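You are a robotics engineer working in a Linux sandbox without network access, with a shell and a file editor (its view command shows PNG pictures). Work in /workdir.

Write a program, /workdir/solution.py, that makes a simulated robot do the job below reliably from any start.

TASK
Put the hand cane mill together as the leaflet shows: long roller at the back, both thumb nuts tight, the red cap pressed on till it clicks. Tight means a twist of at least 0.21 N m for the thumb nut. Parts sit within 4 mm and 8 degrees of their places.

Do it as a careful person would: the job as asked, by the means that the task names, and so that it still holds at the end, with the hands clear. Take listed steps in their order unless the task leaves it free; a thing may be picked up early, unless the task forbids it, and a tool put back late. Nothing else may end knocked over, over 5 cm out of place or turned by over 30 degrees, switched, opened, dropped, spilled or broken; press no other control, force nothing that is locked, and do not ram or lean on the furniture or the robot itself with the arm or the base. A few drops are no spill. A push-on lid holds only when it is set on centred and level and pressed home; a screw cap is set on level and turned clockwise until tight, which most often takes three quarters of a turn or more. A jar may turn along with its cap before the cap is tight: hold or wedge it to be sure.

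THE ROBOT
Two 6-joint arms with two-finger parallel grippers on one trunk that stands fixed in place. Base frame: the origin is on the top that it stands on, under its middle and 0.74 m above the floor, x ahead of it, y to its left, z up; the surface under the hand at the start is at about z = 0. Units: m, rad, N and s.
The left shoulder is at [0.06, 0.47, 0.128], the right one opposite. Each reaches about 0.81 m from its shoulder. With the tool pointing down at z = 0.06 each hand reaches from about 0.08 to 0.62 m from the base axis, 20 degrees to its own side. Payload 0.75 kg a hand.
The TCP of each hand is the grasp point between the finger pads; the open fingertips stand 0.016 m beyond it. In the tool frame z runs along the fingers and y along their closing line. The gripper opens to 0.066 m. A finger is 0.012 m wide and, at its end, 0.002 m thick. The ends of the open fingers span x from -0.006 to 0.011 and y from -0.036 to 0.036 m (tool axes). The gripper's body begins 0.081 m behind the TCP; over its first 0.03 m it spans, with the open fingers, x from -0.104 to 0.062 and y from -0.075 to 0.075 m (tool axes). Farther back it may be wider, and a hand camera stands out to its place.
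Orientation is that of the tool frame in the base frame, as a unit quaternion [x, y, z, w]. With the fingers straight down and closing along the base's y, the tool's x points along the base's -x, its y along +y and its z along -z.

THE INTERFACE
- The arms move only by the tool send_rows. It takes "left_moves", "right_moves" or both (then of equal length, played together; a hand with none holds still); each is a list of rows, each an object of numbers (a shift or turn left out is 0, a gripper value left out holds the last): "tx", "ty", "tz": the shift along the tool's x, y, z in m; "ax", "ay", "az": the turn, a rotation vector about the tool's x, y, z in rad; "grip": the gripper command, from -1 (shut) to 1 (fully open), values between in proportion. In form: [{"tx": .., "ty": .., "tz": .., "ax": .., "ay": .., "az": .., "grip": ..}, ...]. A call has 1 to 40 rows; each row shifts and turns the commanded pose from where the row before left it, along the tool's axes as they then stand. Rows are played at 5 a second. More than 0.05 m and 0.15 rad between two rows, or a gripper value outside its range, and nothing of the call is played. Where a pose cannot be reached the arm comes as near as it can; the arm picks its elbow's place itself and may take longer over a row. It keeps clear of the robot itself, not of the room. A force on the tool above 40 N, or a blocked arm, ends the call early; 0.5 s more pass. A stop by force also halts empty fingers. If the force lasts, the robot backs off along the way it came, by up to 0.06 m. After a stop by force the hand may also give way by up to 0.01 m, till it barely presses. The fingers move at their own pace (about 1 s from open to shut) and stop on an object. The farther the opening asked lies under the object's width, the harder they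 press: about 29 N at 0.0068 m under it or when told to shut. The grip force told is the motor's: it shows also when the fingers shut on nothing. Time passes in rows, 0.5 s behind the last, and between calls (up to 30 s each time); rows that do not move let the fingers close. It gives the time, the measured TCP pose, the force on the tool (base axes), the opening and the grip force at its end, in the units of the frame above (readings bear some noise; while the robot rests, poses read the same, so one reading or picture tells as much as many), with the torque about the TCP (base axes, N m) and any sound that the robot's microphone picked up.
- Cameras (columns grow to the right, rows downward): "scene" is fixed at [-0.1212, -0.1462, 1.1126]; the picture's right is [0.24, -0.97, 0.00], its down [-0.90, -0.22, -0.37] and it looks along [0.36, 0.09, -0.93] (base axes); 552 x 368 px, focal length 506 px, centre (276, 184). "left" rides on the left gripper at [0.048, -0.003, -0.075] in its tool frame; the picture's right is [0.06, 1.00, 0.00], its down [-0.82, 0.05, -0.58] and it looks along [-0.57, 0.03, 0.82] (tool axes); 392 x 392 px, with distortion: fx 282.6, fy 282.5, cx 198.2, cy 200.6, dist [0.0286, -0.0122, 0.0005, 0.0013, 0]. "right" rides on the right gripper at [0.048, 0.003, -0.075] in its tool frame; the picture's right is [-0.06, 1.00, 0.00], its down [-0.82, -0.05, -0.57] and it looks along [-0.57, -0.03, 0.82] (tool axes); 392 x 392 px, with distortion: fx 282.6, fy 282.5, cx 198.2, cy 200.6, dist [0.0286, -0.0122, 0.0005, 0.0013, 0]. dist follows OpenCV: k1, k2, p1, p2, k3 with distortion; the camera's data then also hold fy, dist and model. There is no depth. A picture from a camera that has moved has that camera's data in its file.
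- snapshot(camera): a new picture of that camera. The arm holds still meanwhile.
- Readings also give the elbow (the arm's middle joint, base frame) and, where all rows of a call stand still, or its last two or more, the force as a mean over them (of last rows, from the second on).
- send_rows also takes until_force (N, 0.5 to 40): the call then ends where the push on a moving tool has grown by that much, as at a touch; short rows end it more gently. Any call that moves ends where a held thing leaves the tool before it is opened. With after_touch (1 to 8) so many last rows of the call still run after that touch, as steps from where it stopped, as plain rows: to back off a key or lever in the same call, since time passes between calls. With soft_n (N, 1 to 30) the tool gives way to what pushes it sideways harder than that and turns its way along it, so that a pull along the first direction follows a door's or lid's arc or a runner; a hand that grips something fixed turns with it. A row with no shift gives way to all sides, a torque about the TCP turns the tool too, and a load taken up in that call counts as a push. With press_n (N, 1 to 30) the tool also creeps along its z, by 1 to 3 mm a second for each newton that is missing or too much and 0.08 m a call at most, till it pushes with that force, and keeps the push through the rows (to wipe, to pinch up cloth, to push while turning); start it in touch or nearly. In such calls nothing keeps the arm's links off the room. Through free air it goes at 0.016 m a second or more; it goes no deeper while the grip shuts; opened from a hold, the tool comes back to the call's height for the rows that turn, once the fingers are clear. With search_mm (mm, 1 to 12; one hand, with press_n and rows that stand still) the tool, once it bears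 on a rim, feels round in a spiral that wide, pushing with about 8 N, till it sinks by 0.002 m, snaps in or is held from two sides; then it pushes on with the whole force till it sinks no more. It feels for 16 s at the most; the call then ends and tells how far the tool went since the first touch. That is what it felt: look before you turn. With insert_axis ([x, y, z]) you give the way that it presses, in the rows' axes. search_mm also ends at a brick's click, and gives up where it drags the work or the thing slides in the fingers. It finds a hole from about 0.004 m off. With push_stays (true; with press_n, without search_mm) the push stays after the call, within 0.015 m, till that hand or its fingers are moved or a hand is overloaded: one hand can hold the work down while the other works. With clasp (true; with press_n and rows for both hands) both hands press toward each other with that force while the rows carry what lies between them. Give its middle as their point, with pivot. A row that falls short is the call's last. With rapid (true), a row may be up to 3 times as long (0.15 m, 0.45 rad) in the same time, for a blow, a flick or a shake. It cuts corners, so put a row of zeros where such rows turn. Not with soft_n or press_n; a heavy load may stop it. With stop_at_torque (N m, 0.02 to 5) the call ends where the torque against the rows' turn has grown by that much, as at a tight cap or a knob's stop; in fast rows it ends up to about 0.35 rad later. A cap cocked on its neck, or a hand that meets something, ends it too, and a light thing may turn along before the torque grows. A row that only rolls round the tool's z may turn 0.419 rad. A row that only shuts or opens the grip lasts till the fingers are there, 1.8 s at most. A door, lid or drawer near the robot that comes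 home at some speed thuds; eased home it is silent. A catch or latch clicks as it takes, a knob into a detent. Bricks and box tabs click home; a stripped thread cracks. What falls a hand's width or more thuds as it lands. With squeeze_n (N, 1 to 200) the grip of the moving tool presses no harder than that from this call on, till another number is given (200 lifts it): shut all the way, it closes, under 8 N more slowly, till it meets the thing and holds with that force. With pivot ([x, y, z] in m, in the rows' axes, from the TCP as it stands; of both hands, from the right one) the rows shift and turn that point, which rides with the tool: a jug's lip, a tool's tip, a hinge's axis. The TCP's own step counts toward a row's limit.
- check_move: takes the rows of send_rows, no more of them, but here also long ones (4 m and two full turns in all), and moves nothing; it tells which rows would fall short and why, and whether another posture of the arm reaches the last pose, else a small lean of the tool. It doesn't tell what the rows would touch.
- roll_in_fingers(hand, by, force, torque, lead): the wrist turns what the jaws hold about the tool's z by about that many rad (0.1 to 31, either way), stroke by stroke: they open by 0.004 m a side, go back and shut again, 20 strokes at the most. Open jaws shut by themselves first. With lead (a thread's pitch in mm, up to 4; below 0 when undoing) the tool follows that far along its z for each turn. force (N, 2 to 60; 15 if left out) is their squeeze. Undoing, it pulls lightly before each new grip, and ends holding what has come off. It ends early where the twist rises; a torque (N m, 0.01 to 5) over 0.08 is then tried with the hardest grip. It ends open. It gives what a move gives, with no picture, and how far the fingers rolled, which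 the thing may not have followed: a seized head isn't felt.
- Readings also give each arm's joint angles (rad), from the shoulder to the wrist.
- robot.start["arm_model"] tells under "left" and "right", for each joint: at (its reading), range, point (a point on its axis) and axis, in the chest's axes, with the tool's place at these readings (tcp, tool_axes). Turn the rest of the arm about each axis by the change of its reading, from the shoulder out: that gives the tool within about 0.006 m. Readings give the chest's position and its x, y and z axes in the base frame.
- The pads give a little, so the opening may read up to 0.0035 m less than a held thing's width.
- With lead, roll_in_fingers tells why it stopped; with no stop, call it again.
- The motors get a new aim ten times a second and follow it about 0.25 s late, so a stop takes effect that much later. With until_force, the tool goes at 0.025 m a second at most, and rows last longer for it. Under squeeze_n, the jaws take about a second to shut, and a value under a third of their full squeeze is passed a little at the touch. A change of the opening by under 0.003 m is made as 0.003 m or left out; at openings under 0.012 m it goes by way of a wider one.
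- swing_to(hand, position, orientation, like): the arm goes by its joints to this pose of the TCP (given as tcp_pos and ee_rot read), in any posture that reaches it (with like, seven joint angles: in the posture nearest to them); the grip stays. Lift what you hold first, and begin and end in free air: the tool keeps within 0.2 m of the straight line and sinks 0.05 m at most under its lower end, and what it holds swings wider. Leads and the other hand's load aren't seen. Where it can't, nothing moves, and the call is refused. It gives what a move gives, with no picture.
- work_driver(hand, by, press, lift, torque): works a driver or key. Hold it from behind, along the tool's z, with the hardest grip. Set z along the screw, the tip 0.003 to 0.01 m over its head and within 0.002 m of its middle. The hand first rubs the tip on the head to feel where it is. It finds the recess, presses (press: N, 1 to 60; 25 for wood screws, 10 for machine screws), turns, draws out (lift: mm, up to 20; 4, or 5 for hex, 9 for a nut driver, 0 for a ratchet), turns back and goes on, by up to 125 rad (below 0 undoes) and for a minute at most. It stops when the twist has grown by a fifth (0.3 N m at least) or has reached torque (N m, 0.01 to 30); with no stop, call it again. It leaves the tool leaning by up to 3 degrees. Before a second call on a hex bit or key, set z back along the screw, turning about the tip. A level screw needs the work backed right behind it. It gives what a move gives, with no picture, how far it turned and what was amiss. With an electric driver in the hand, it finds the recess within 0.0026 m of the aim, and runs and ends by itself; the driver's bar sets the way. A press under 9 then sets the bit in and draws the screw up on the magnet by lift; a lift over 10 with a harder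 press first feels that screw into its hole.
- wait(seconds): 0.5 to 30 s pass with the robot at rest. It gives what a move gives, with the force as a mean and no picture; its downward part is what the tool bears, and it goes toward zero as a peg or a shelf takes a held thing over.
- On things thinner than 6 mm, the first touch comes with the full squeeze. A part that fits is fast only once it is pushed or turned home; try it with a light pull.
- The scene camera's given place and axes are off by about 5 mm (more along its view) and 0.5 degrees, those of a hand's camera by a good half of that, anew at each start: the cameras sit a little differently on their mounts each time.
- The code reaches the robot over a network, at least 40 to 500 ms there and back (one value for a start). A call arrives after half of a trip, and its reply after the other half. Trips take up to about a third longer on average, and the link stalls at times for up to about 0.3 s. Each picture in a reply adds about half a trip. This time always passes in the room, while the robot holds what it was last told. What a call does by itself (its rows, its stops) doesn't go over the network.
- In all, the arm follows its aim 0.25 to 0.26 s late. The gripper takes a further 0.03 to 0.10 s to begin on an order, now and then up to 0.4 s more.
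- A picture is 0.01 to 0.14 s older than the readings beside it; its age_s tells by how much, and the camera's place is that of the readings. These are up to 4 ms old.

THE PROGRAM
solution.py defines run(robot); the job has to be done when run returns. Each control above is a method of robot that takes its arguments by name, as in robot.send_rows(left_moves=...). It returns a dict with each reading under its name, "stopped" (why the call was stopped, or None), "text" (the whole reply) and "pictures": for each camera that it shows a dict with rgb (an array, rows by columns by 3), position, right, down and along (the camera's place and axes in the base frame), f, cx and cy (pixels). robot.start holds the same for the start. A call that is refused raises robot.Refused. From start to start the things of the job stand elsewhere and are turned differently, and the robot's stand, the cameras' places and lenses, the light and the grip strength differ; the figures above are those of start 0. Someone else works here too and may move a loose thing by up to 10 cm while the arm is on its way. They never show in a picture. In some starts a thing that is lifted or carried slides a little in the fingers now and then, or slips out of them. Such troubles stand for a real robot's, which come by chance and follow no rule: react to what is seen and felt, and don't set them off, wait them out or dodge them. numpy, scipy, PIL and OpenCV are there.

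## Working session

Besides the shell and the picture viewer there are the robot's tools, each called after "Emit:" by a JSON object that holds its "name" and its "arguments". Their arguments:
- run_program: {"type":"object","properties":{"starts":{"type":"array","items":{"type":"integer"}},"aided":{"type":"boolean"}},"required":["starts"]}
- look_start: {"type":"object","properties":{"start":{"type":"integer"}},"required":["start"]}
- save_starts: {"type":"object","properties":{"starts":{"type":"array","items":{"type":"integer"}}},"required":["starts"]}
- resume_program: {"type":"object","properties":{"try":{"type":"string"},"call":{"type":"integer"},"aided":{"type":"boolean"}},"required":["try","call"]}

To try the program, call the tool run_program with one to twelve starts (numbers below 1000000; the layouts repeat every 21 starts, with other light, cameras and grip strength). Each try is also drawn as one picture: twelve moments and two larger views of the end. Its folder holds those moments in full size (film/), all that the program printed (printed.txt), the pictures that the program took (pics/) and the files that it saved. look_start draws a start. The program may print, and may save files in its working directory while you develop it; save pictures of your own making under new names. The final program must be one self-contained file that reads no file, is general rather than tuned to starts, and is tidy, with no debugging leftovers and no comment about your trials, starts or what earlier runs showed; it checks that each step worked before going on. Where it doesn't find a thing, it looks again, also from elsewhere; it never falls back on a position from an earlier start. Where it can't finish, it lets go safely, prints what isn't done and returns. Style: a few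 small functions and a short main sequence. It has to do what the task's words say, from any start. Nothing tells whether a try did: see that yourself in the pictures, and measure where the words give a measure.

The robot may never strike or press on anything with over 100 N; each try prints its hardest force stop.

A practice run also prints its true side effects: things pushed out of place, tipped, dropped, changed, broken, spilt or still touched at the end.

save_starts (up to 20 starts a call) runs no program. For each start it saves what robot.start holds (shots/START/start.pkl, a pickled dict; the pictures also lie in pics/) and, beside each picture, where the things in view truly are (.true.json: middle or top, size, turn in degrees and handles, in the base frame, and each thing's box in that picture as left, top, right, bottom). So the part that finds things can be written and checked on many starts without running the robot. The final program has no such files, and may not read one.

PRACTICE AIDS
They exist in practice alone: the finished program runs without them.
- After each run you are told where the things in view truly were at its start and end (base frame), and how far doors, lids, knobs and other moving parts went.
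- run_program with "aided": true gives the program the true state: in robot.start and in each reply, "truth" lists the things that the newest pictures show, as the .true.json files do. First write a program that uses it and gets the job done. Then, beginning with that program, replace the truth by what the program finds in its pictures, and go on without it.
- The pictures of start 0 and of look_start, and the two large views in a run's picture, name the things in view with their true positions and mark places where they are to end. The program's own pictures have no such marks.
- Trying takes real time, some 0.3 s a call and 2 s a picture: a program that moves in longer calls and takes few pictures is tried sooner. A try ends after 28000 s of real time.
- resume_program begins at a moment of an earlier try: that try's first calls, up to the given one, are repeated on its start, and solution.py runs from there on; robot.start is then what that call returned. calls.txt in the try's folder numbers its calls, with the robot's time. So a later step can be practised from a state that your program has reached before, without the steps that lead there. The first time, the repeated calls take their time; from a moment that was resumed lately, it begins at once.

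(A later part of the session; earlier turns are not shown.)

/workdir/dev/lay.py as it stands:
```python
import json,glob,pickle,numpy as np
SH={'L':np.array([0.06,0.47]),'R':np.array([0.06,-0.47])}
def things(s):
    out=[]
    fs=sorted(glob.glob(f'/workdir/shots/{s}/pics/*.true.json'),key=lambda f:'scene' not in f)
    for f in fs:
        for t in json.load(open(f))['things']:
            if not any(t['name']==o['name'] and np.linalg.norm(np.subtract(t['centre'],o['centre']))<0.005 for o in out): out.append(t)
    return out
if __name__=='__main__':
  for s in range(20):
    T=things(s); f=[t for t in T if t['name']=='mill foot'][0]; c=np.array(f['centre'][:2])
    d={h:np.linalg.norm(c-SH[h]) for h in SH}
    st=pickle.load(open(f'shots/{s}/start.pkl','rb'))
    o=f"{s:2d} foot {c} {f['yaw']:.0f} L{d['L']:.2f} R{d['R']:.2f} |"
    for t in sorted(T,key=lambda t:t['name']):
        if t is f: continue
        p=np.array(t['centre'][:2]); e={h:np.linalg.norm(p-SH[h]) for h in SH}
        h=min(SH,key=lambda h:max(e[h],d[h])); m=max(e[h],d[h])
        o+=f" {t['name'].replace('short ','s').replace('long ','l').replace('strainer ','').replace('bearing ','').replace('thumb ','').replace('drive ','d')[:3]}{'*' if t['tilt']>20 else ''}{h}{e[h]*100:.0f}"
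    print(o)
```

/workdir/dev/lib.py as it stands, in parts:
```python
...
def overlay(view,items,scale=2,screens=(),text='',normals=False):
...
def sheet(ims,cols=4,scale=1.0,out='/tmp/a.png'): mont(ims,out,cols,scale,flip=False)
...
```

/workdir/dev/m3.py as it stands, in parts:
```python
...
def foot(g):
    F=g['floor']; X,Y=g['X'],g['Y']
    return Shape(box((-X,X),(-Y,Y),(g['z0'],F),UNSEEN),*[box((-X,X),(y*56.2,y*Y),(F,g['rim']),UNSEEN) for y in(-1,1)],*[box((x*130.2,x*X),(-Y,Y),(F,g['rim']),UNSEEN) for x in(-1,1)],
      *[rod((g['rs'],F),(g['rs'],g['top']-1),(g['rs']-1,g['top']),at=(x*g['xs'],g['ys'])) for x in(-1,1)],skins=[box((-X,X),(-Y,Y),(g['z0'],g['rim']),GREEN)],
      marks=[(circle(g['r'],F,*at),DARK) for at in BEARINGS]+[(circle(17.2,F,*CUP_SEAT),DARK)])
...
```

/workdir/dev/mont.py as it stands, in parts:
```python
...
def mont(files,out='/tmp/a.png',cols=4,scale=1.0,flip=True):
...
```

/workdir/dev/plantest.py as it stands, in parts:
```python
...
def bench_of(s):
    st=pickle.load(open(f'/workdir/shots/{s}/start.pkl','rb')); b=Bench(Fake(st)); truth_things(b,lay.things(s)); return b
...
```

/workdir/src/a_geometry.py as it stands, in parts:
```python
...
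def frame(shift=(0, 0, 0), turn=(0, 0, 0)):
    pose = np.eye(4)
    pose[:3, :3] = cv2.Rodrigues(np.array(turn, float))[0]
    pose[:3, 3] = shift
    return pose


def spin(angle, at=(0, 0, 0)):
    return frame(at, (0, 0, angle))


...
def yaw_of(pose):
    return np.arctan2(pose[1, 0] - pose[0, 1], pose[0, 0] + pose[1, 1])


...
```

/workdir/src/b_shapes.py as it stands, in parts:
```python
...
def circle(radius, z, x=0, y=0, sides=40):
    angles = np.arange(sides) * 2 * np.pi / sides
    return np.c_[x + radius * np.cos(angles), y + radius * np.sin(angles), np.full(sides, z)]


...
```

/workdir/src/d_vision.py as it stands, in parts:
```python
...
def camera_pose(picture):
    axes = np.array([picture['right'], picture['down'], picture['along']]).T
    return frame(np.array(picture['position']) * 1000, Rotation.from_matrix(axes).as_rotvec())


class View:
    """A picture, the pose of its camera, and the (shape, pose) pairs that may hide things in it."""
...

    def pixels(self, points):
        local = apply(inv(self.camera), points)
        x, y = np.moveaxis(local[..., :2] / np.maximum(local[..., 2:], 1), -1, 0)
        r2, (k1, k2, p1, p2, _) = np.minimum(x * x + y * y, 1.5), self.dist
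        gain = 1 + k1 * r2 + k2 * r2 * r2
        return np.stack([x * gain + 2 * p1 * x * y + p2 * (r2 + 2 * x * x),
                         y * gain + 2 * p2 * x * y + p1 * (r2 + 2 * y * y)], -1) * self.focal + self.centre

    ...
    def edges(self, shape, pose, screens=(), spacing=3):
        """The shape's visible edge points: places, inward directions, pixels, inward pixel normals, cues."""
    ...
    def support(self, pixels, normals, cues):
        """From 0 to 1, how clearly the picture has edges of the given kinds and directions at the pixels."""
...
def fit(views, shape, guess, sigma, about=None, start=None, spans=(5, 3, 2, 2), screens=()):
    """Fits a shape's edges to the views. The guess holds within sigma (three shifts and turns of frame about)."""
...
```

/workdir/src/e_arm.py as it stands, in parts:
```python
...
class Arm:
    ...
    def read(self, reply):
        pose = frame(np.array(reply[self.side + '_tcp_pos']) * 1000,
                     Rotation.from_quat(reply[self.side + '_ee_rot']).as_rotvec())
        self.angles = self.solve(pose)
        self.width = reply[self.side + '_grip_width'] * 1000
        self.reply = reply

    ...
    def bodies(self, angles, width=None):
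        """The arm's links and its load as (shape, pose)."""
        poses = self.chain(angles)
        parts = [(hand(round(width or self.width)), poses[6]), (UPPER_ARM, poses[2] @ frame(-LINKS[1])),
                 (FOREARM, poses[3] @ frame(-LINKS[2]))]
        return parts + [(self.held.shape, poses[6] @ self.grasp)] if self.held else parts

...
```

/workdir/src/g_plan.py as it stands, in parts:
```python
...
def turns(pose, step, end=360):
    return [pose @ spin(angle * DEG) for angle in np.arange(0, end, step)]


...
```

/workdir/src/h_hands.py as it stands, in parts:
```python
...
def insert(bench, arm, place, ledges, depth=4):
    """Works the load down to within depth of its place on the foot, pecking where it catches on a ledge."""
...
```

```bash
cd /workdir && ls shots/0 shots/0/pics runs/022_start2 runs/022_start2/film | head -70; cat shots/0/pics/*scene.true.json | head -c 3000; echo; cat dev/mont.py; python3 dev/lay.py
```

```text
runs/022_start2:
calls.pkl
calls.txt
dbg
film
film.png
log.txt
moves.pkl
pics
printed.txt
solution.py

runs/022_start2/film:
00_0s.png
01_42s.png
02_81s.png
03_134s.png
04_184s.png
05_268s.png
06_333s.png
07_463s.png
08_576s.png
09_797s.png
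10_933s.png
11_1074s.png

shots/0:
pics
start.pkl

shots/0/pics:
000_left.json
000_left.png
000_left.true.json
000_right.json
000_right.png
000_right.true.json
000_scene.json
000_scene.png
000_scene.true.json
{"time_s": 0.0, "things": [{"name": "mill foot", "centre": [0.211, -0.147, 0.061], "size": [0.27, 0.138, 0.121], "yaw": -79.0, "tilt": 0, "foot_top_z": [0.0, 0.121], "box": [250, 198, 374, 264]}, {"name": "bush", "centre": [0.204, 0.373, 0.011], "size": [0.032, 0.032, 0.022], "yaw": -154.0, "tilt": 0, "foot_top_z": [0.0, 0.023], "box": [85, 176, 100, 190]}, {"name": "long roller", "centre": [0.32, 0.213, 0.07], "size": [0.044, 0.044, 0.139], "yaw": -108.0, "tilt": 0, "foot_top_z": [0.0, 0.14], "box": [160, 130, 184, 163]}, {"name": "bush", "centre": [0.341, 0.033, 0.011], "size": [0.032, 0.032, 0.022], "yaw": -166.0, "tilt": 0, "foot_top_z": [0.0, 0.023], "box": [243, 157, 256, 171]}, {"name": "short roller", "centre": [0.407, 0.332, 0.052], "size": [0.044, 0.044, 0.104], "yaw": -135.0, "tilt": 0, "foot_top_z": [0.0, 0.104], "box": [124, 92, 146, 111]}, {"name": "gear", "centre": [0.41, -0.113, 0.008], "size": [0.052, 0.052, 0.015], "yaw": -144.0, "tilt": 0, "foot_top_z": [0.0, 0.015], "box": [305, 143, 327, 165]}, {"name": "bush", "centre": [0.213, 0.056, 0.011], "size": [0.032, 0.032, 0.022], "yaw": -115.0, "tilt": 0, "foot_top_z": [0.0, 0.023], "box": [218, 204, 232, 219]}, {"name": "short roller", "centre": [0.428, -0.056, 0.022], "size": [0.044, 0.044, 0.104], "yaw": 0.0, "tilt": 90, "foot_top_z": [-0.009, 0.052], "box": [279, 127, 316, 150]}, {"name": "gear", "centre": [0.274, -0.5, 0.008], "size": [0.052, 0.052, 0.015], "yaw": 49.0, "tilt": 0, "foot_top_z": [0.0, 0.015], "box": [459, 233, 477, 257]}, {"name": "spacer", "centre": [0.191, 0.113, 0.034], "size":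 [0.022, 0.022, 0.069], "yaw": 53.0, "tilt": 0, "foot_top_z": [0.0, 0.069], "box": [190, 202, 204, 221]}, {"name": "spacer", "centre": [0.495, -0.164, 0.034], "size": [0.022, 0.022, 0.069], "yaw": -107.0, "tilt": 0, "foot_top_z": [0.0, 0.069], "box": [339, 111, 351, 133]}, {"name": "strainer cup", "centre": [0.305, 0.145, 0.015], "size": [0.032, 0.032, 0.03], "yaw": 32.0, "tilt": 0, "foot_top_z": [0.0, 0.03], "box": [192, 158, 207, 176]}, {"name": "bearing plate", "centre": [0.383, -0.403, 0.018], "size": [0.246, 0.054, 0.008], "yaw": -81.0, "tilt": 0, "foot_top_z": [0.014, 0.022], "box": [382, 174, 476, 205]}, {"name": "crank", "centre": [0.478, -0.345, 0.032], "size": [0.101, 0.028, 0.063], "yaw": 88.0, "tilt": 0, "foot_top_z": [0.0, 0.063], "box": [394, 132, 437, 160]}, {"name": "thumb nut", "centre": [0.166, -0.34, 0.008], "size": [0.032, 0.032, 0.016], "yaw": 121.0, "tilt": 0, "foot_top_z": [0.0, 0.016], "box": [385, 266, 401, 282]}, {"name": "thumb nut", "centre": [0.194, -0.453, 0.008], "size": [0.032, 0.032, 0.016], "yaw": 106.0, "tilt": 0, "foot_top_z": [0.0, 0.016], "box": [438, 266, 455, 282]}]}
import cv2, numpy as np, sys, glob
def mont(files,out='/tmp/a.png',cols=4,scale=1.0,flip=True):
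    ims=[]
    for f in files:
        im=cv2.imread(f) if isinstance(f,str) else f
        if flip and im.shape[0]==im.shape[1]: im=im[::-1,::-1].copy()
        im=cv2.resize(im,None,fx=scale,fy=scale,interpolation=cv2.INTER_CUBIC)
        if isinstance(f,str): cv2.putText(im,f.split('/')[-1][:-4],(4,14),0,0.5,(0,255,255),1)
        ims.append(im)
    H=max(i.shape[0] for i in ims);W=max(i.shape[1] for i in ims)
    ims=[cv2.copyMakeBorder(i,0,H-i.shape[0],0,W-i.shape[1],0) for i in ims]
    while len(ims)%cols: ims.append(ims[0]*0)
    cv2.imwrite(out,np.vstack([np.hstack(ims[i:i+cols]) for i in range(0,len(ims),cols)]))
if __name__=='__main__':
    mont(sys.argv[3:],cols=int(sys.argv[1]),scale=float(sys.argv[2]))
 0 foot [ 0.211 -0.147] -79 L0.64 R0.36 | plaR33 busL17 busR58 busR55 craR44 geaR50 geaR22 lroL37 sroL37 sro*R55 spaR60 spaR53 cupL41 nutR17 nutR14
 1 foot [ 0.212 -0.112] -84 L0.60 R0.39 | plaR38 busR54 busL34 busR58 craR15 dgeR24 geaR48 geaR31 lro*L46 sroL41 sro*L31 spaL22 spaL58 cupR53 nutR16
 2 foot [0.266 0.056] -94 L0.46 R0.56 | plaR36 busR54 busL27 busL14 craR23 dgeR29 geaR36 geaR20 lroL43 sroL50 sroL27 spaL32 spaL24 cupL54 nutR43
 3 foot [ 0.136 -0.05 ] -91 L0.53 R0.43 | plaR37 busL39 busL23 busL31 craR30 dgeR42 geaR48 geaR16 lroL40 sro*L43 sroL57 spaL47 spaL37 cupL18 nutR38
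 4 foot [ 0.27  -0.034] -96 L0.55 R0.48 | plaR34 busL25 busL34 busL14 craR48 dgeR43 geaR30 lroL54 sroL51 sroL57 spaR63 spaR59 cupL22 nutR23 nutR20
 5 foot [ 0.195 -0.002] -109 L0.49 R0.49 | plaR44 busL30 busL60 busL21 craR19 dgeR54 geaR14 geaR26 lroL55 sroL26 sro*L51 spaL28 spaL46 cupL25 nutR29
 6 foot [ 0.203 -0.033] -57 L0.52 R0.46 | plaR41 busL57 busL57 busL28 craR26 dgeR54 geaR26 geaR34 lroL20 sroL30 sroL36 spaL49 spaL20 cupL54 nutR28
 7 foot [0.195 0.151] -77 L0.35 R0.64 | plaR43 busL58 busL25 busL16 craR31 dgeR50 geaL58 geaR16 lroL49 sro*L45 sroL50 spa*L49 spaL35 cupL47 nutL58
 8 foot [ 0.223 -0.117] -83 L0.61 R0.39 | plaR36 busL54 busR53 busL35 craR14 dgeR20 geaR36 lroL44 sroL29 sro*R60 spaR55 spaR47 cupL25 nutR25 nutR31
 9 foot [ 0.229 -0.057] -66 L0.55 R0.45 | plaR38 busR43 busL17 busL54 craR27 dgeR26 geaR30 geaR15 lroL45 sroL40 sroL58 spaL32 spaL28 cupL48 nutR27
10 foot [0.209 0.06 ] -87 L0.44 R0.55 | plaR43 busL42 busL52 busL30 craR18 dgeR23 geaL56 geaR33 lro*L45 sro*L56 sroL42 spaL22 spaL22 cupL18 nutR37
11 foot [ 0.257 -0.112] -90 L0.61 R0.41 | plaR28 busR60 busL13 busL40 craR22 dgeR52 geaR15 geaR33 lroL32 sroL31 sroL50 spaR53 spaR51 cupL31 nutR29
12 foot [0.208 0.029] -86 L0.47 R0.52 | plaR40 busL42 busL24 busL43 craR17 dgeR38 geaR58 geaR16 lroL48 sroL35 sroL41 spaL58 spaR51 cupL21 nutR35
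13 foot [ 0.134 -0.182] 9 L0.66 R0.30 | plaR31 busR46 busR63 busL30 craR15 dgeR37 geaR22 geaR19 lro*L58 sro*L44 sroR59 spaR49 spaL29 cupR61 nutR14
14 foot [ 0.246 -0.123] 90 L0.62 R0.39 | plaR38 busR52 busL50 busR56 craR22 dgeR27 geaR47 geaR18 lroL54 sroL32 sroR57 spaR58 spaR49 cupL21 nutR24
15 foot [0.234 0.077] -105 L0.43 R0.57 | plaR40 busL23 busL59 busL56 craR28 dgeR20 geaR20 geaR15 lroL46 sroL29 sroL40 spaL49 spaL27 cupL21 nutR38
16 foot [ 0.168 -0.124] -89 L0.60 R0.36 | plaR34 busL24 busR53 busR59 craR18 dgeR44 geaR50 geaR27 lroL51 sroL44 sroL55 spaL58 spaR53 cupL27 nutR40
17 foot [0.381 0.024] 78 L0.55 R0.59 | plaR41 busL29 busL51 busL47 craR18 dgeR26 geaR29 geaR18 lroL42 sroL23 sroL48 spaL37 spaL19 cupL32 nutR39
18 foot [0.22 0.06] 126 L0.44 R0.55 | plaR38 busR42 busL41 busL51 craR23 dgeR48 geaR18 geaR13 lroL39 sroL29 sroL50 spaR59 spaL50 cupL22 nutR33
19 foot [0.234 0.118] 99 L0.39 R0.61 | plaR40 busR55 busL18 busL49 craR22 dgeR25 geaL59 geaR46 lroL53 sro*L26 sroL48 spaL44 spaL39 cupL30 nutR34
```

View /workdir/start0/pics/000_scene.png

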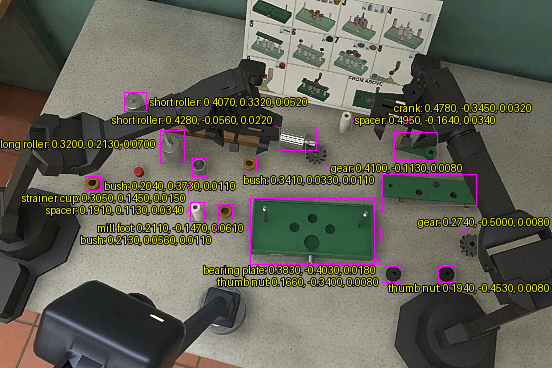

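```bash
cd /workdir && cp solution.py dev/exp_nut.py && python3 - <<'E'
import sys; sys.path.insert(0,'dev')
import lay,numpy as np
names={}
for s in range(20):
    for t in lay.things(s): names.setdefault(t['name'],[]).append(t['centre']+[t['yaw'],t['tilt']]+t['size'])
np.set_printoptions(precision=3,suppress=True,linewidth=200)
for n,v in names.items():
    v=np.array(v); print(n,len(v),v.min(0),v.max(0))
for n in names:
    if 'leaf' in n or 'block' in n or 'rest' in n or 'sheet' in n: print(n); print(np.array(names[n]))
for n in ('short roller','long roller','spacer'):
    print(n,sorted({(round(x[2]*1000),x[4]) for x in names[n]}))
E
cat dev/base.py | head -50
```

```text
mill foot 20 [   0.134   -0.182    0.061 -109.       0.       0.27     0.138    0.121] [  0.381   0.151   0.061 126.      0.      0.27    0.138   0.121]
bush 60 [   0.04    -0.189    0.011 -172.       0.       0.032    0.032    0.022] [  0.616   0.524   0.011 153.      0.      0.032   0.032   0.022]
long roller 20 [   0.23     0.12     0.022 -110.       0.       0.044    0.044    0.139] [  0.566   0.429   0.077 164.     90.      0.044   0.044   0.139]
short roller 40 [   0.219   -0.058    0.022 -170.       0.       0.044    0.044    0.104] [  0.617   0.505   0.059 178.     90.      0.044   0.044   0.104]
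gear 38 [   0.033   -0.666    0.008 -179.       0.       0.052    0.052    0.015] [  0.502   0.013   0.008 174.      0.      0.052   0.052   0.015]
spacer 40 [   0.089   -0.164    0.01  -179.       0.       0.022    0.022    0.069] [  0.544   0.582   0.034 172.     90.      0.022   0.022   0.069]
strainer cup 20 [   0.041    0.056    0.015 -155.       0.       0.032    0.032    0.03 ] [  0.523   0.402   0.015 177.      0.      0.032   0.032   0.03 ]
bearing plate 20 [   0.338   -0.499    0.018 -105.       0.       0.246    0.054    0.008] [  0.442  -0.204   0.018 -76.      0.      0.246   0.054   0.008]
crank 20 [   0.016   -0.617    0.032 -155.       0.       0.101    0.028    0.063] [  0.478  -0.14    0.032 176.      0.      0.101   0.028   0.063]
thumb nut 23 [   0.053   -0.453    0.008 -159.       0.       0.032    0.032    0.016] [  0.386  -0.108   0.008 180.      0.      0.032   0.032   0.016]
drive gear 19 [   0.101   -0.479    0.012 -175.       0.       0.052    0.052    0.024] [  0.48   -0.029   0.012 179.      0.      0.052   0.052   0.024]
short roller [(22, 90), (52, 0), (59, 0)]
long roller [(22, 90), (70, 0), (77, 0)]
spacer [(10, 90), (34, 0)]
import numpy as np, cv2, pickle, time, os
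from scipy.spatial.transform import Rotation as Rot
DOWN = np.diag([-1.0, 1.0, -1.0])
def rz(a): return Rot.from_rotvec([0,0,a]).as_matrix()
def ry(a): return Rot.from_rotvec([0,a,0]).as_matrix()
def rx(a): return Rot.from_rotvec([a,0,0]).as_matrix()
CAMP={'left':np.array([0.048,-0.003,-0.075]),'right':np.array([0.048,0.003,-0.075])}
class B:
    def __init__(s, robot):
        s.r=robot; s.last=robot.start; s.log=[]
    def pose(s,h):
        return np.array(s.last[h+'_tcp_pos']), Rot.from_quat(s.last[h+'_ee_rot']).as_matrix()
    def call(s,name,**k):
        r=getattr(s.r,name)(**k)
        if 'left_tcp_pos' in r: s.last=r
        s.log.append((name,k,r))
        return r
    def rows(s,h,p,R,step=0.04,astep=0.13,grip=None):
        p0,R0=s.pose(h)
        rv=Rot.from_matrix(R0.T@R).as_rotvec()
        n=int(max(1,np.ceil(np.linalg.norm(p-p0)/step),np.ceil(np.linalg.norm(rv)/astep)))
        rows=[];Rk=R0
        for i in range(n):
            t=Rk.T@(p-p0)/n
            row=dict(zip(('tx','ty','tz','ax','ay','az'),map(float,[*t,*(rv/n)])))
            if grip is not None: row['grip']=grip
            rows.append(row); Rk=Rk@Rot.from_rotvec(rv/n).as_matrix()
        return rows
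    def go(s,h,p,R,step=0.04,grip=None,**k):
        rows=s.rows(h,np.array(p,float),R,step=step,grip=grip)
        for i in range(0,len(rows),40):
            r=s.call('send_rows',**{h+'_moves':rows[i:i+40]},**k)
            if r['stopped']: print('STOP',r['stopped']); break
        return r
    def snap(s,c):
        return s.call('snapshot',camera=c)
    def save(s):
        pickle.dump(s.log,open('log.pkl','wb'))
SH={'left':np.array([0.06,0.47,0.128]),'right':np.array([0.06,-0.47,0.128])}
def reach(h,p,R):
    return np.linalg.norm(np.array(p)-0.2*R[:,2]-SH[h])
def look_pose(h,target,dist,az,el):
    """camera at dist from target, looking along azimuth az, el rad from the vertical"""
    R=rz(az)@ry(-(el-0.61))@DOWN
    d=R@np.array([-0.573,0,0.819])
    cam=np.array(target)-dist*d
    return cam-R@CAMP[h],R
```

```bash
cd /workdir && python3 - <<'E'
import sys; sys.path.insert(0,'dev')
import lay,numpy as np,cv2
im=np.full((760,1500,3),255,np.uint8)
P=lambda x,y:(int(750-y*1000),int(700-x*1000))
for y in(-.47,.47):
    cv2.circle(im,P(.06,y),105,(0,0,0),1); cv2.circle(im,P(.06,y),600,(200,200,200),1)
cv2.circle(im,P(0,0),60,(0,0,0),1)
C={'bush':(0,160,200),'long roller':(255,0,0),'short roller':(255,150,0),'gear':(90,90,90),'spacer':(200,0,200),'strainer cup':(200,200,0),'bearing plate':(0,160,0),'crank':(0,255,0),'thumb nut':(0,0,0),'drive gear':(0,100,255),'mill foot':(0,0,255)}
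for s in range(20):
    for t in lay.things(s):
        p=P(*t['centre'][:2]); cv2.circle(im,p,5,C[t['name']],-1); 
        if t['centre'][0]>.5 or abs(t['centre'][1])>.55 or t['centre'][0]<.07: cv2.putText(im,str(s),(p[0]+6,p[1]),0,.4,(0,0,0))
cv2.imwrite('/tmp/a.png',im)
ims=[cv2.imread(f'shots/{s}/pics/000_scene.png') for s in (3,7,13,14,17,18)]
sys.path.insert(0,'dev'); from mont import mont
mont(ims,'/tmp/b.png',2,1.5)
E
```

```text
(no output)
```

View /tmp/a.png

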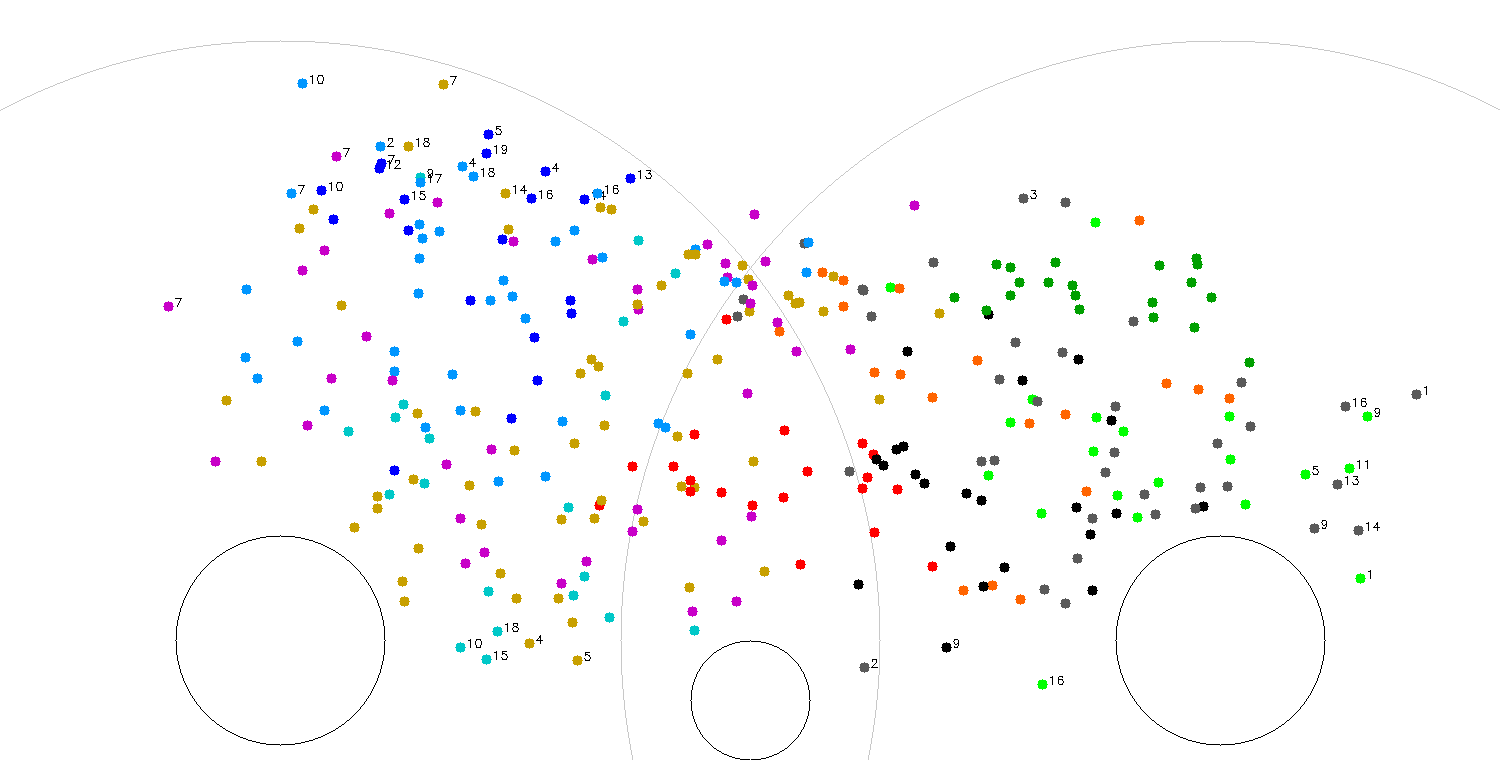

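View /tmp/b.png

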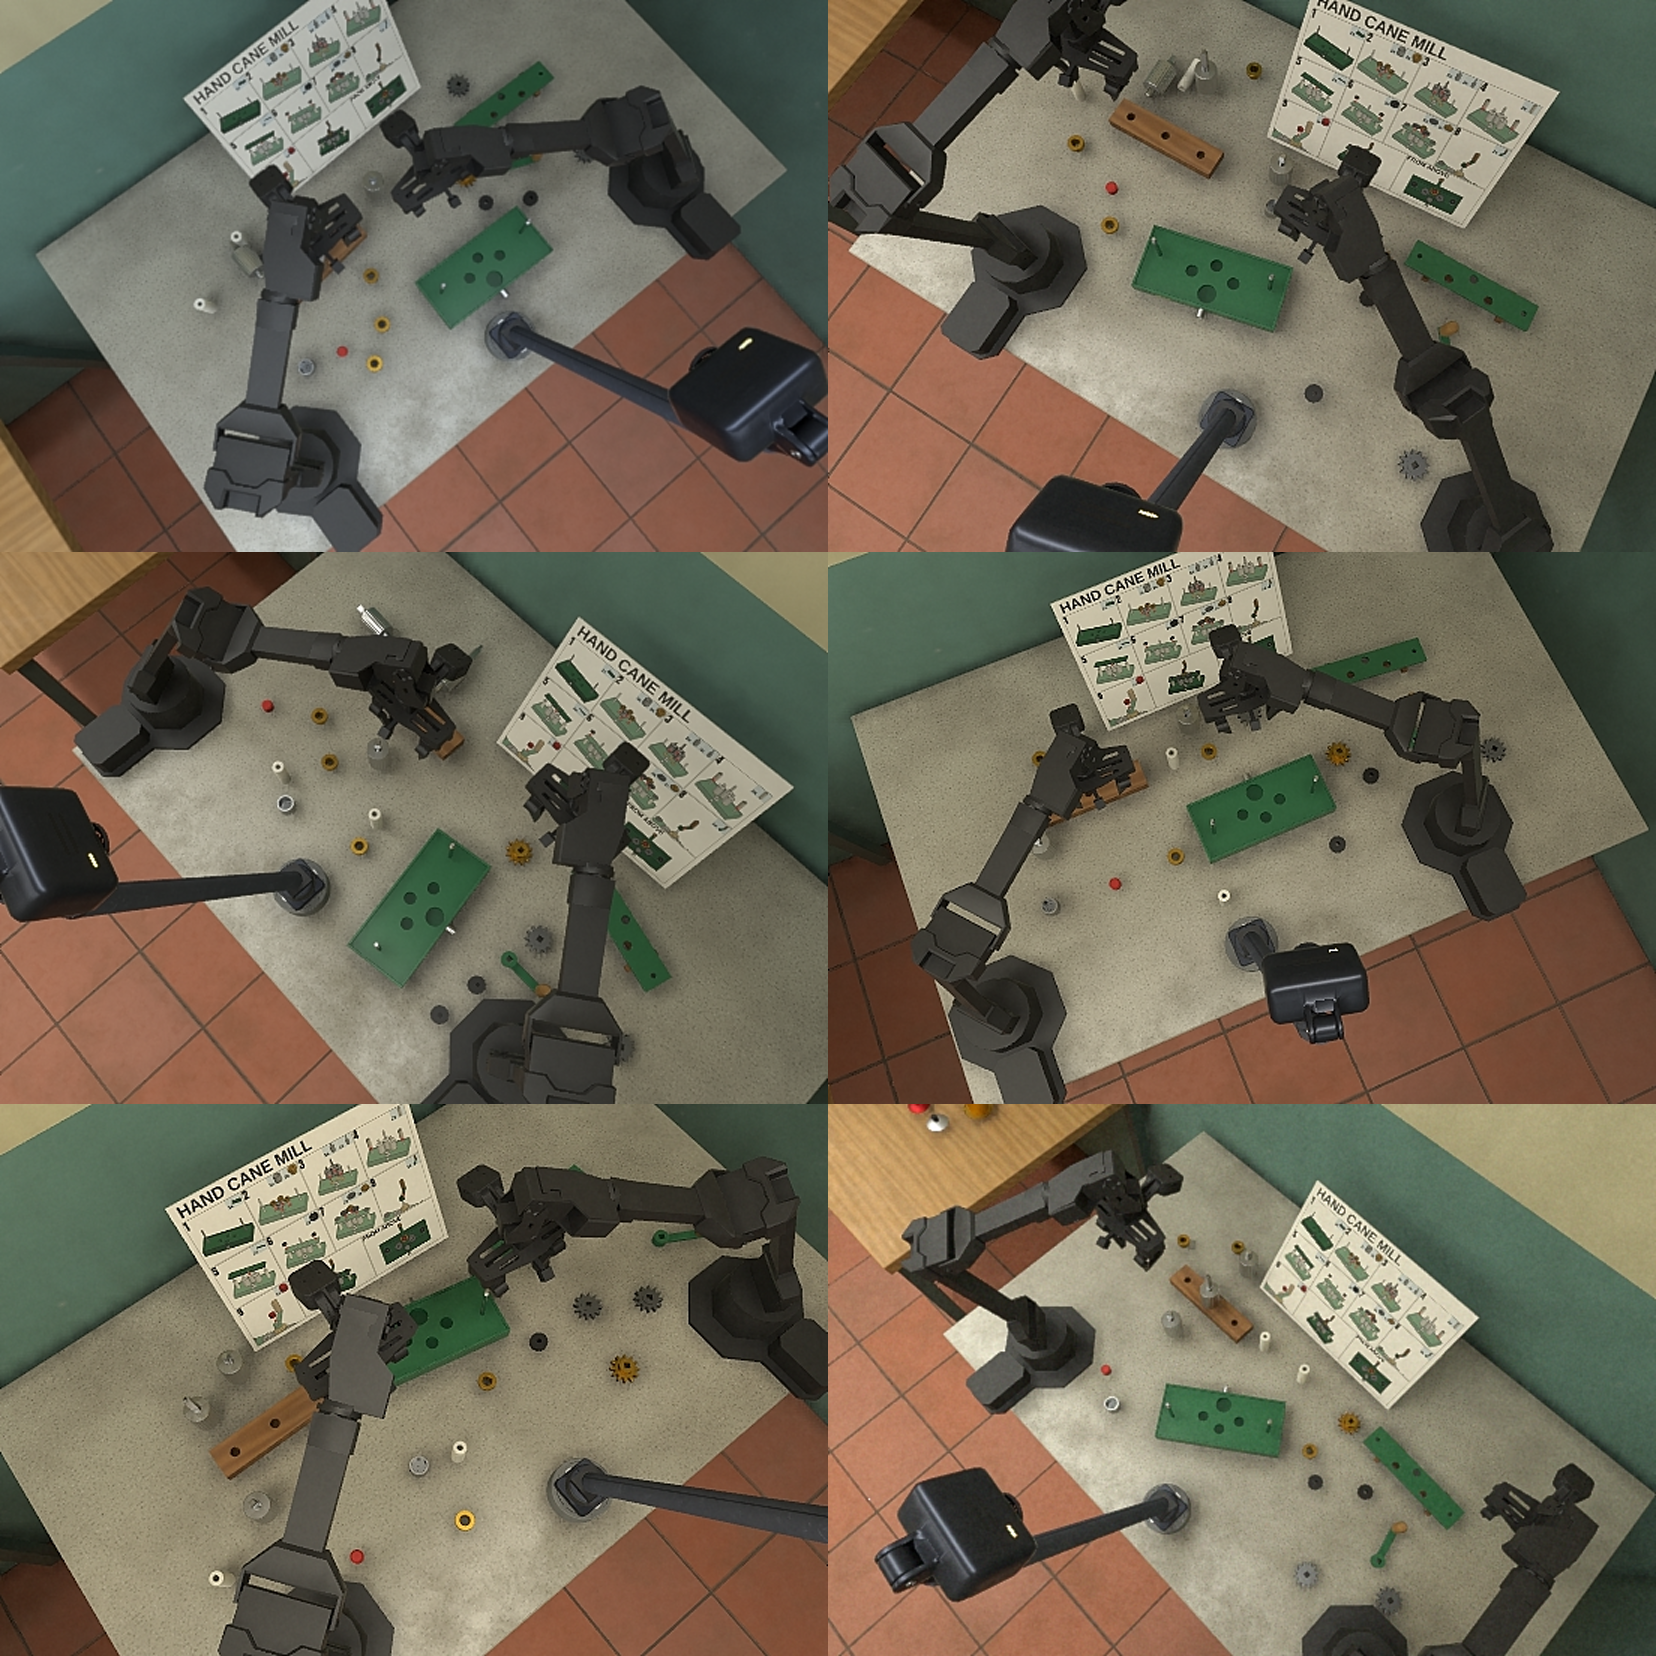

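```bash
cd /workdir && python3 - <<'E'
import re
p='src/d_vision.py'; s=open(p).read()
s=s.replace('''    def pixels(self, points):
        local''','''    def shrunk(self, factor):
        twin = copy.copy(self)
        twin.image = cv2.resize(self.image, None, fx=1 / factor, fy=1 / factor, interpolation=cv2.INTER_AREA)
        twin.size, twin.focal, twin.centre = self.size // factor, self.focal / factor, (self.centre + 0.5) / factor - 0.5
        twin.__dict__.pop('gradients', None)
        return twin

    def pixels(self, points):
        local''')
open(p,'w').write(s)
E
cat > dev/t4.py <<'E'
from plantest import *
def scan(view,shape,xs,ys,yaws):
    at=np.array([xs.mean(),ys.mean(),0]); moves=np.array([frame((x,y,0)-at) for x in xs for y in ys]); out=[]
    for yaw in yaws:
        pose=spin(yaw,at); points,_,_,normals,cues=view.edges(shape,pose,(),3)
        moved=points+moves[:,None,:3,3]; sc=view.support(view.pixels(moved),normals,cues).mean(1); out.append((sc.max(),moves[sc.argmax()]@pose))
    return sorted(out,key=lambda o:-o[0])
ims=[]
for s in range(20):
    b=bench_of(s); st=b.robot.start; p=st['pictures']['scene']; v=View(p,camera_pose(p)); t0=time.time(); c=v.shrunk(4); items=[]; o=''
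    v.screens=[x for a in b.arms for x in a.bodies(a.joints)]
    for n,xs,ys,yaws in(('foot',np.arange(60,520,15),np.arange(-330,331,15),np.arange(0,180,7.5)*DEG),('leaflet',np.arange(380,700,15),np.arange(-400,401,15),np.arange(-30,31,5)*DEG)):
        r=scan(c,SHAPES[n],xs,ys,yaws)
        f=max((fit([v],SHAPES[n],g,(20,20,4,.01,.01,.1),spans=(8,5,3,2)) for _,p in r[:3] for g in turns(p,180 if n=='foot' else 360)),key=lambda f:f.quality)
        items.append((SHAPES[n],f.pose)); o+=f' {n} {r[0][0]:.2f} q{f.quality:.2f} {f.pose[:3,3]} {yaw_of(f.pose)/DEG:.0f}'
        if n=='foot': o+=str(gap(b.foot.pose,f.pose)/[1,1,1,DEG,DEG,DEG])
    print(s,o,round(time.time()-t0,1)); ims.append(overlay(v,items,1))
sheet(ims,4,0.9)
E
cd dev && python3 t4.py
```

```text
0  foot 0.49 q0.87 [ 218.75 -147.09   -1.18] -80[ 1.56 -0.41 -1.18  0.16 -0.   -0.61] leaflet 0.69 q0.51 [620.88 -87.3    0.54] -3 0.6
1  foot 0.53 q0.75 [ 213.64 -111.8     0.45] -84[-0.03 -6.35  0.45 -0.02 -0.09 -0.25] leaflet 0.69 q0.55 [530.67  11.71  -0.22] -10 0.5
2  foot 0.42 q0.87 [268.22  59.15  -1.26] -93[-3.3  -6.   -1.26  0.21  0.01  0.52] leaflet 0.66 q0.67 [566.66 100.67  -0.16] -2 0.5
3  foot 0.44 q0.94 [158.29 -58.19  -4.  ] -91[ 7.8  14.43 -4.    0.21  0.03  0.3 ] leaflet 0.68 q0.45 [576.89  -3.6   -0.88] 4 0.4
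4  foot 0.50 q0.74 [282.6  -31.77  -1.11] -95[-3.54  4.29 -1.11  0.14  0.    0.75] leaflet 0.68 q0.47 [ 540.71 -155.05   -0.7 ] 1 0.5
5  foot 0.32 q0.24 [195.79 215.19  -0.16] 7[-205.61  -77.96   -0.16    0.08   -0.04  116.19] leaflet 0.55 q0.37 [558.76 -23.97   1.07] 3 0.5
6  foot 0.48 q0.86 [217.7  -28.82   1.18] -57[ 4.51  6.61  1.18  0.29 -0.21 -0.23] leaflet 0.74 q0.81 [537.17  57.76   0.03] -1 0.5
7  foot 0.61 q0.74 [219.91 158.83   1.96] -77[-2.02 18.03  1.96  0.1  -0.11 -0.49] leaflet 0.73 q0.49 [575.2   10.06   0.92] 3 0.4
8  foot 0.54 q0.83 [ 243.26 -111.48   -6.52] -84[-3.01 12.78 -6.52 -0.09  0.13 -0.85] leaflet 0.68 q0.45 [ 536.66 -137.01   -1.53] 1 0.5
9  foot 0.57 q0.70 [234.7  -48.54  -1.41] -65[-5.41  0.64 -1.41 -0.04 -0.04  1.03] leaflet 0.69 q0.67 [ 553.68 -151.94    0.15] 2 0.4
10  foot 0.52 q0.60 [215.37  69.71  -3.91] -86[-9.36 -1.13 -3.91 -0.15  0.12  0.66] leaflet 0.67 q0.45 [574.01 124.2    0.85] 1 0.5
11  foot 0.50 q0.78 [ 261.93 -113.79   -2.85] -90[ 1.79 -3.07 -2.85  0.07 -0.07  0.32] leaflet 0.75 q0.48 [ 551.6  -161.87   -0.27] -0 0.6
12  foot 0.54 q0.48 [213.09  14.34  -1.01] -87[14.98 -3.95 -1.01  0.02 -0.08 -1.04] leaflet 0.80 q0.44 [565.93  77.21   1.13] 0 0.5
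13  foot 0.47 q0.91 [ 132.97 -172.79   -1.59] 9[ 0.43  1.25 -1.59  0.13 -0.03  0.5 ] leaflet 0.78 q0.52 [ 512.99 -247.88    0.44] 3 0.4
14  foot 0.55 q0.73 [ 240.56 -129.02   -2.49] 90[-6.02 -2.56 -2.49  0.08  0.16  0.14] leaflet 0.69 q0.65 [ 536.11 -118.77   -1.  ] 1 0.5
15  foot 0.50 q0.84 [240.86  80.71  -3.34] -105[-5.36 -2.33 -3.34 -0.07 -0.05 -0.15] leaflet 0.82 q0.46 [530.28 -80.44   0.1 ] -3 0.4
16  foot 0.51 q0.78 [ 172.86 -122.89   -0.02] -89[-1.03 -3.12 -0.02  0.1  -0.09 -0.28] leaflet 0.78 q0.68 [ 526.28 -230.62   -0.63] 2 0.5
17  foot 0.46 q0.90 [366.17  25.71  -2.  ] 77[-1.41  6.86 -2.    0.06 -0.02 -0.7 ] leaflet 0.78 q0.69 [551.95  69.83  -0.06] -4 0.5
18  foot 0.56 q0.77 [205.15  63.64  -1.7 ] 125[11.68  1.87 -1.7  -0.02  0.12 -0.54] leaflet 0.79 q0.61 [535.31  32.47   0.26] -2 0.5
19  foot 0.58 q0.52 [221.73 104.61  -2.9 ] 99[-11.3    6.21  -2.9    0.15   0.11   0.  ] leaflet 0.76 q0.55 [541.29 -25.96   0.31] 2 0.4
```

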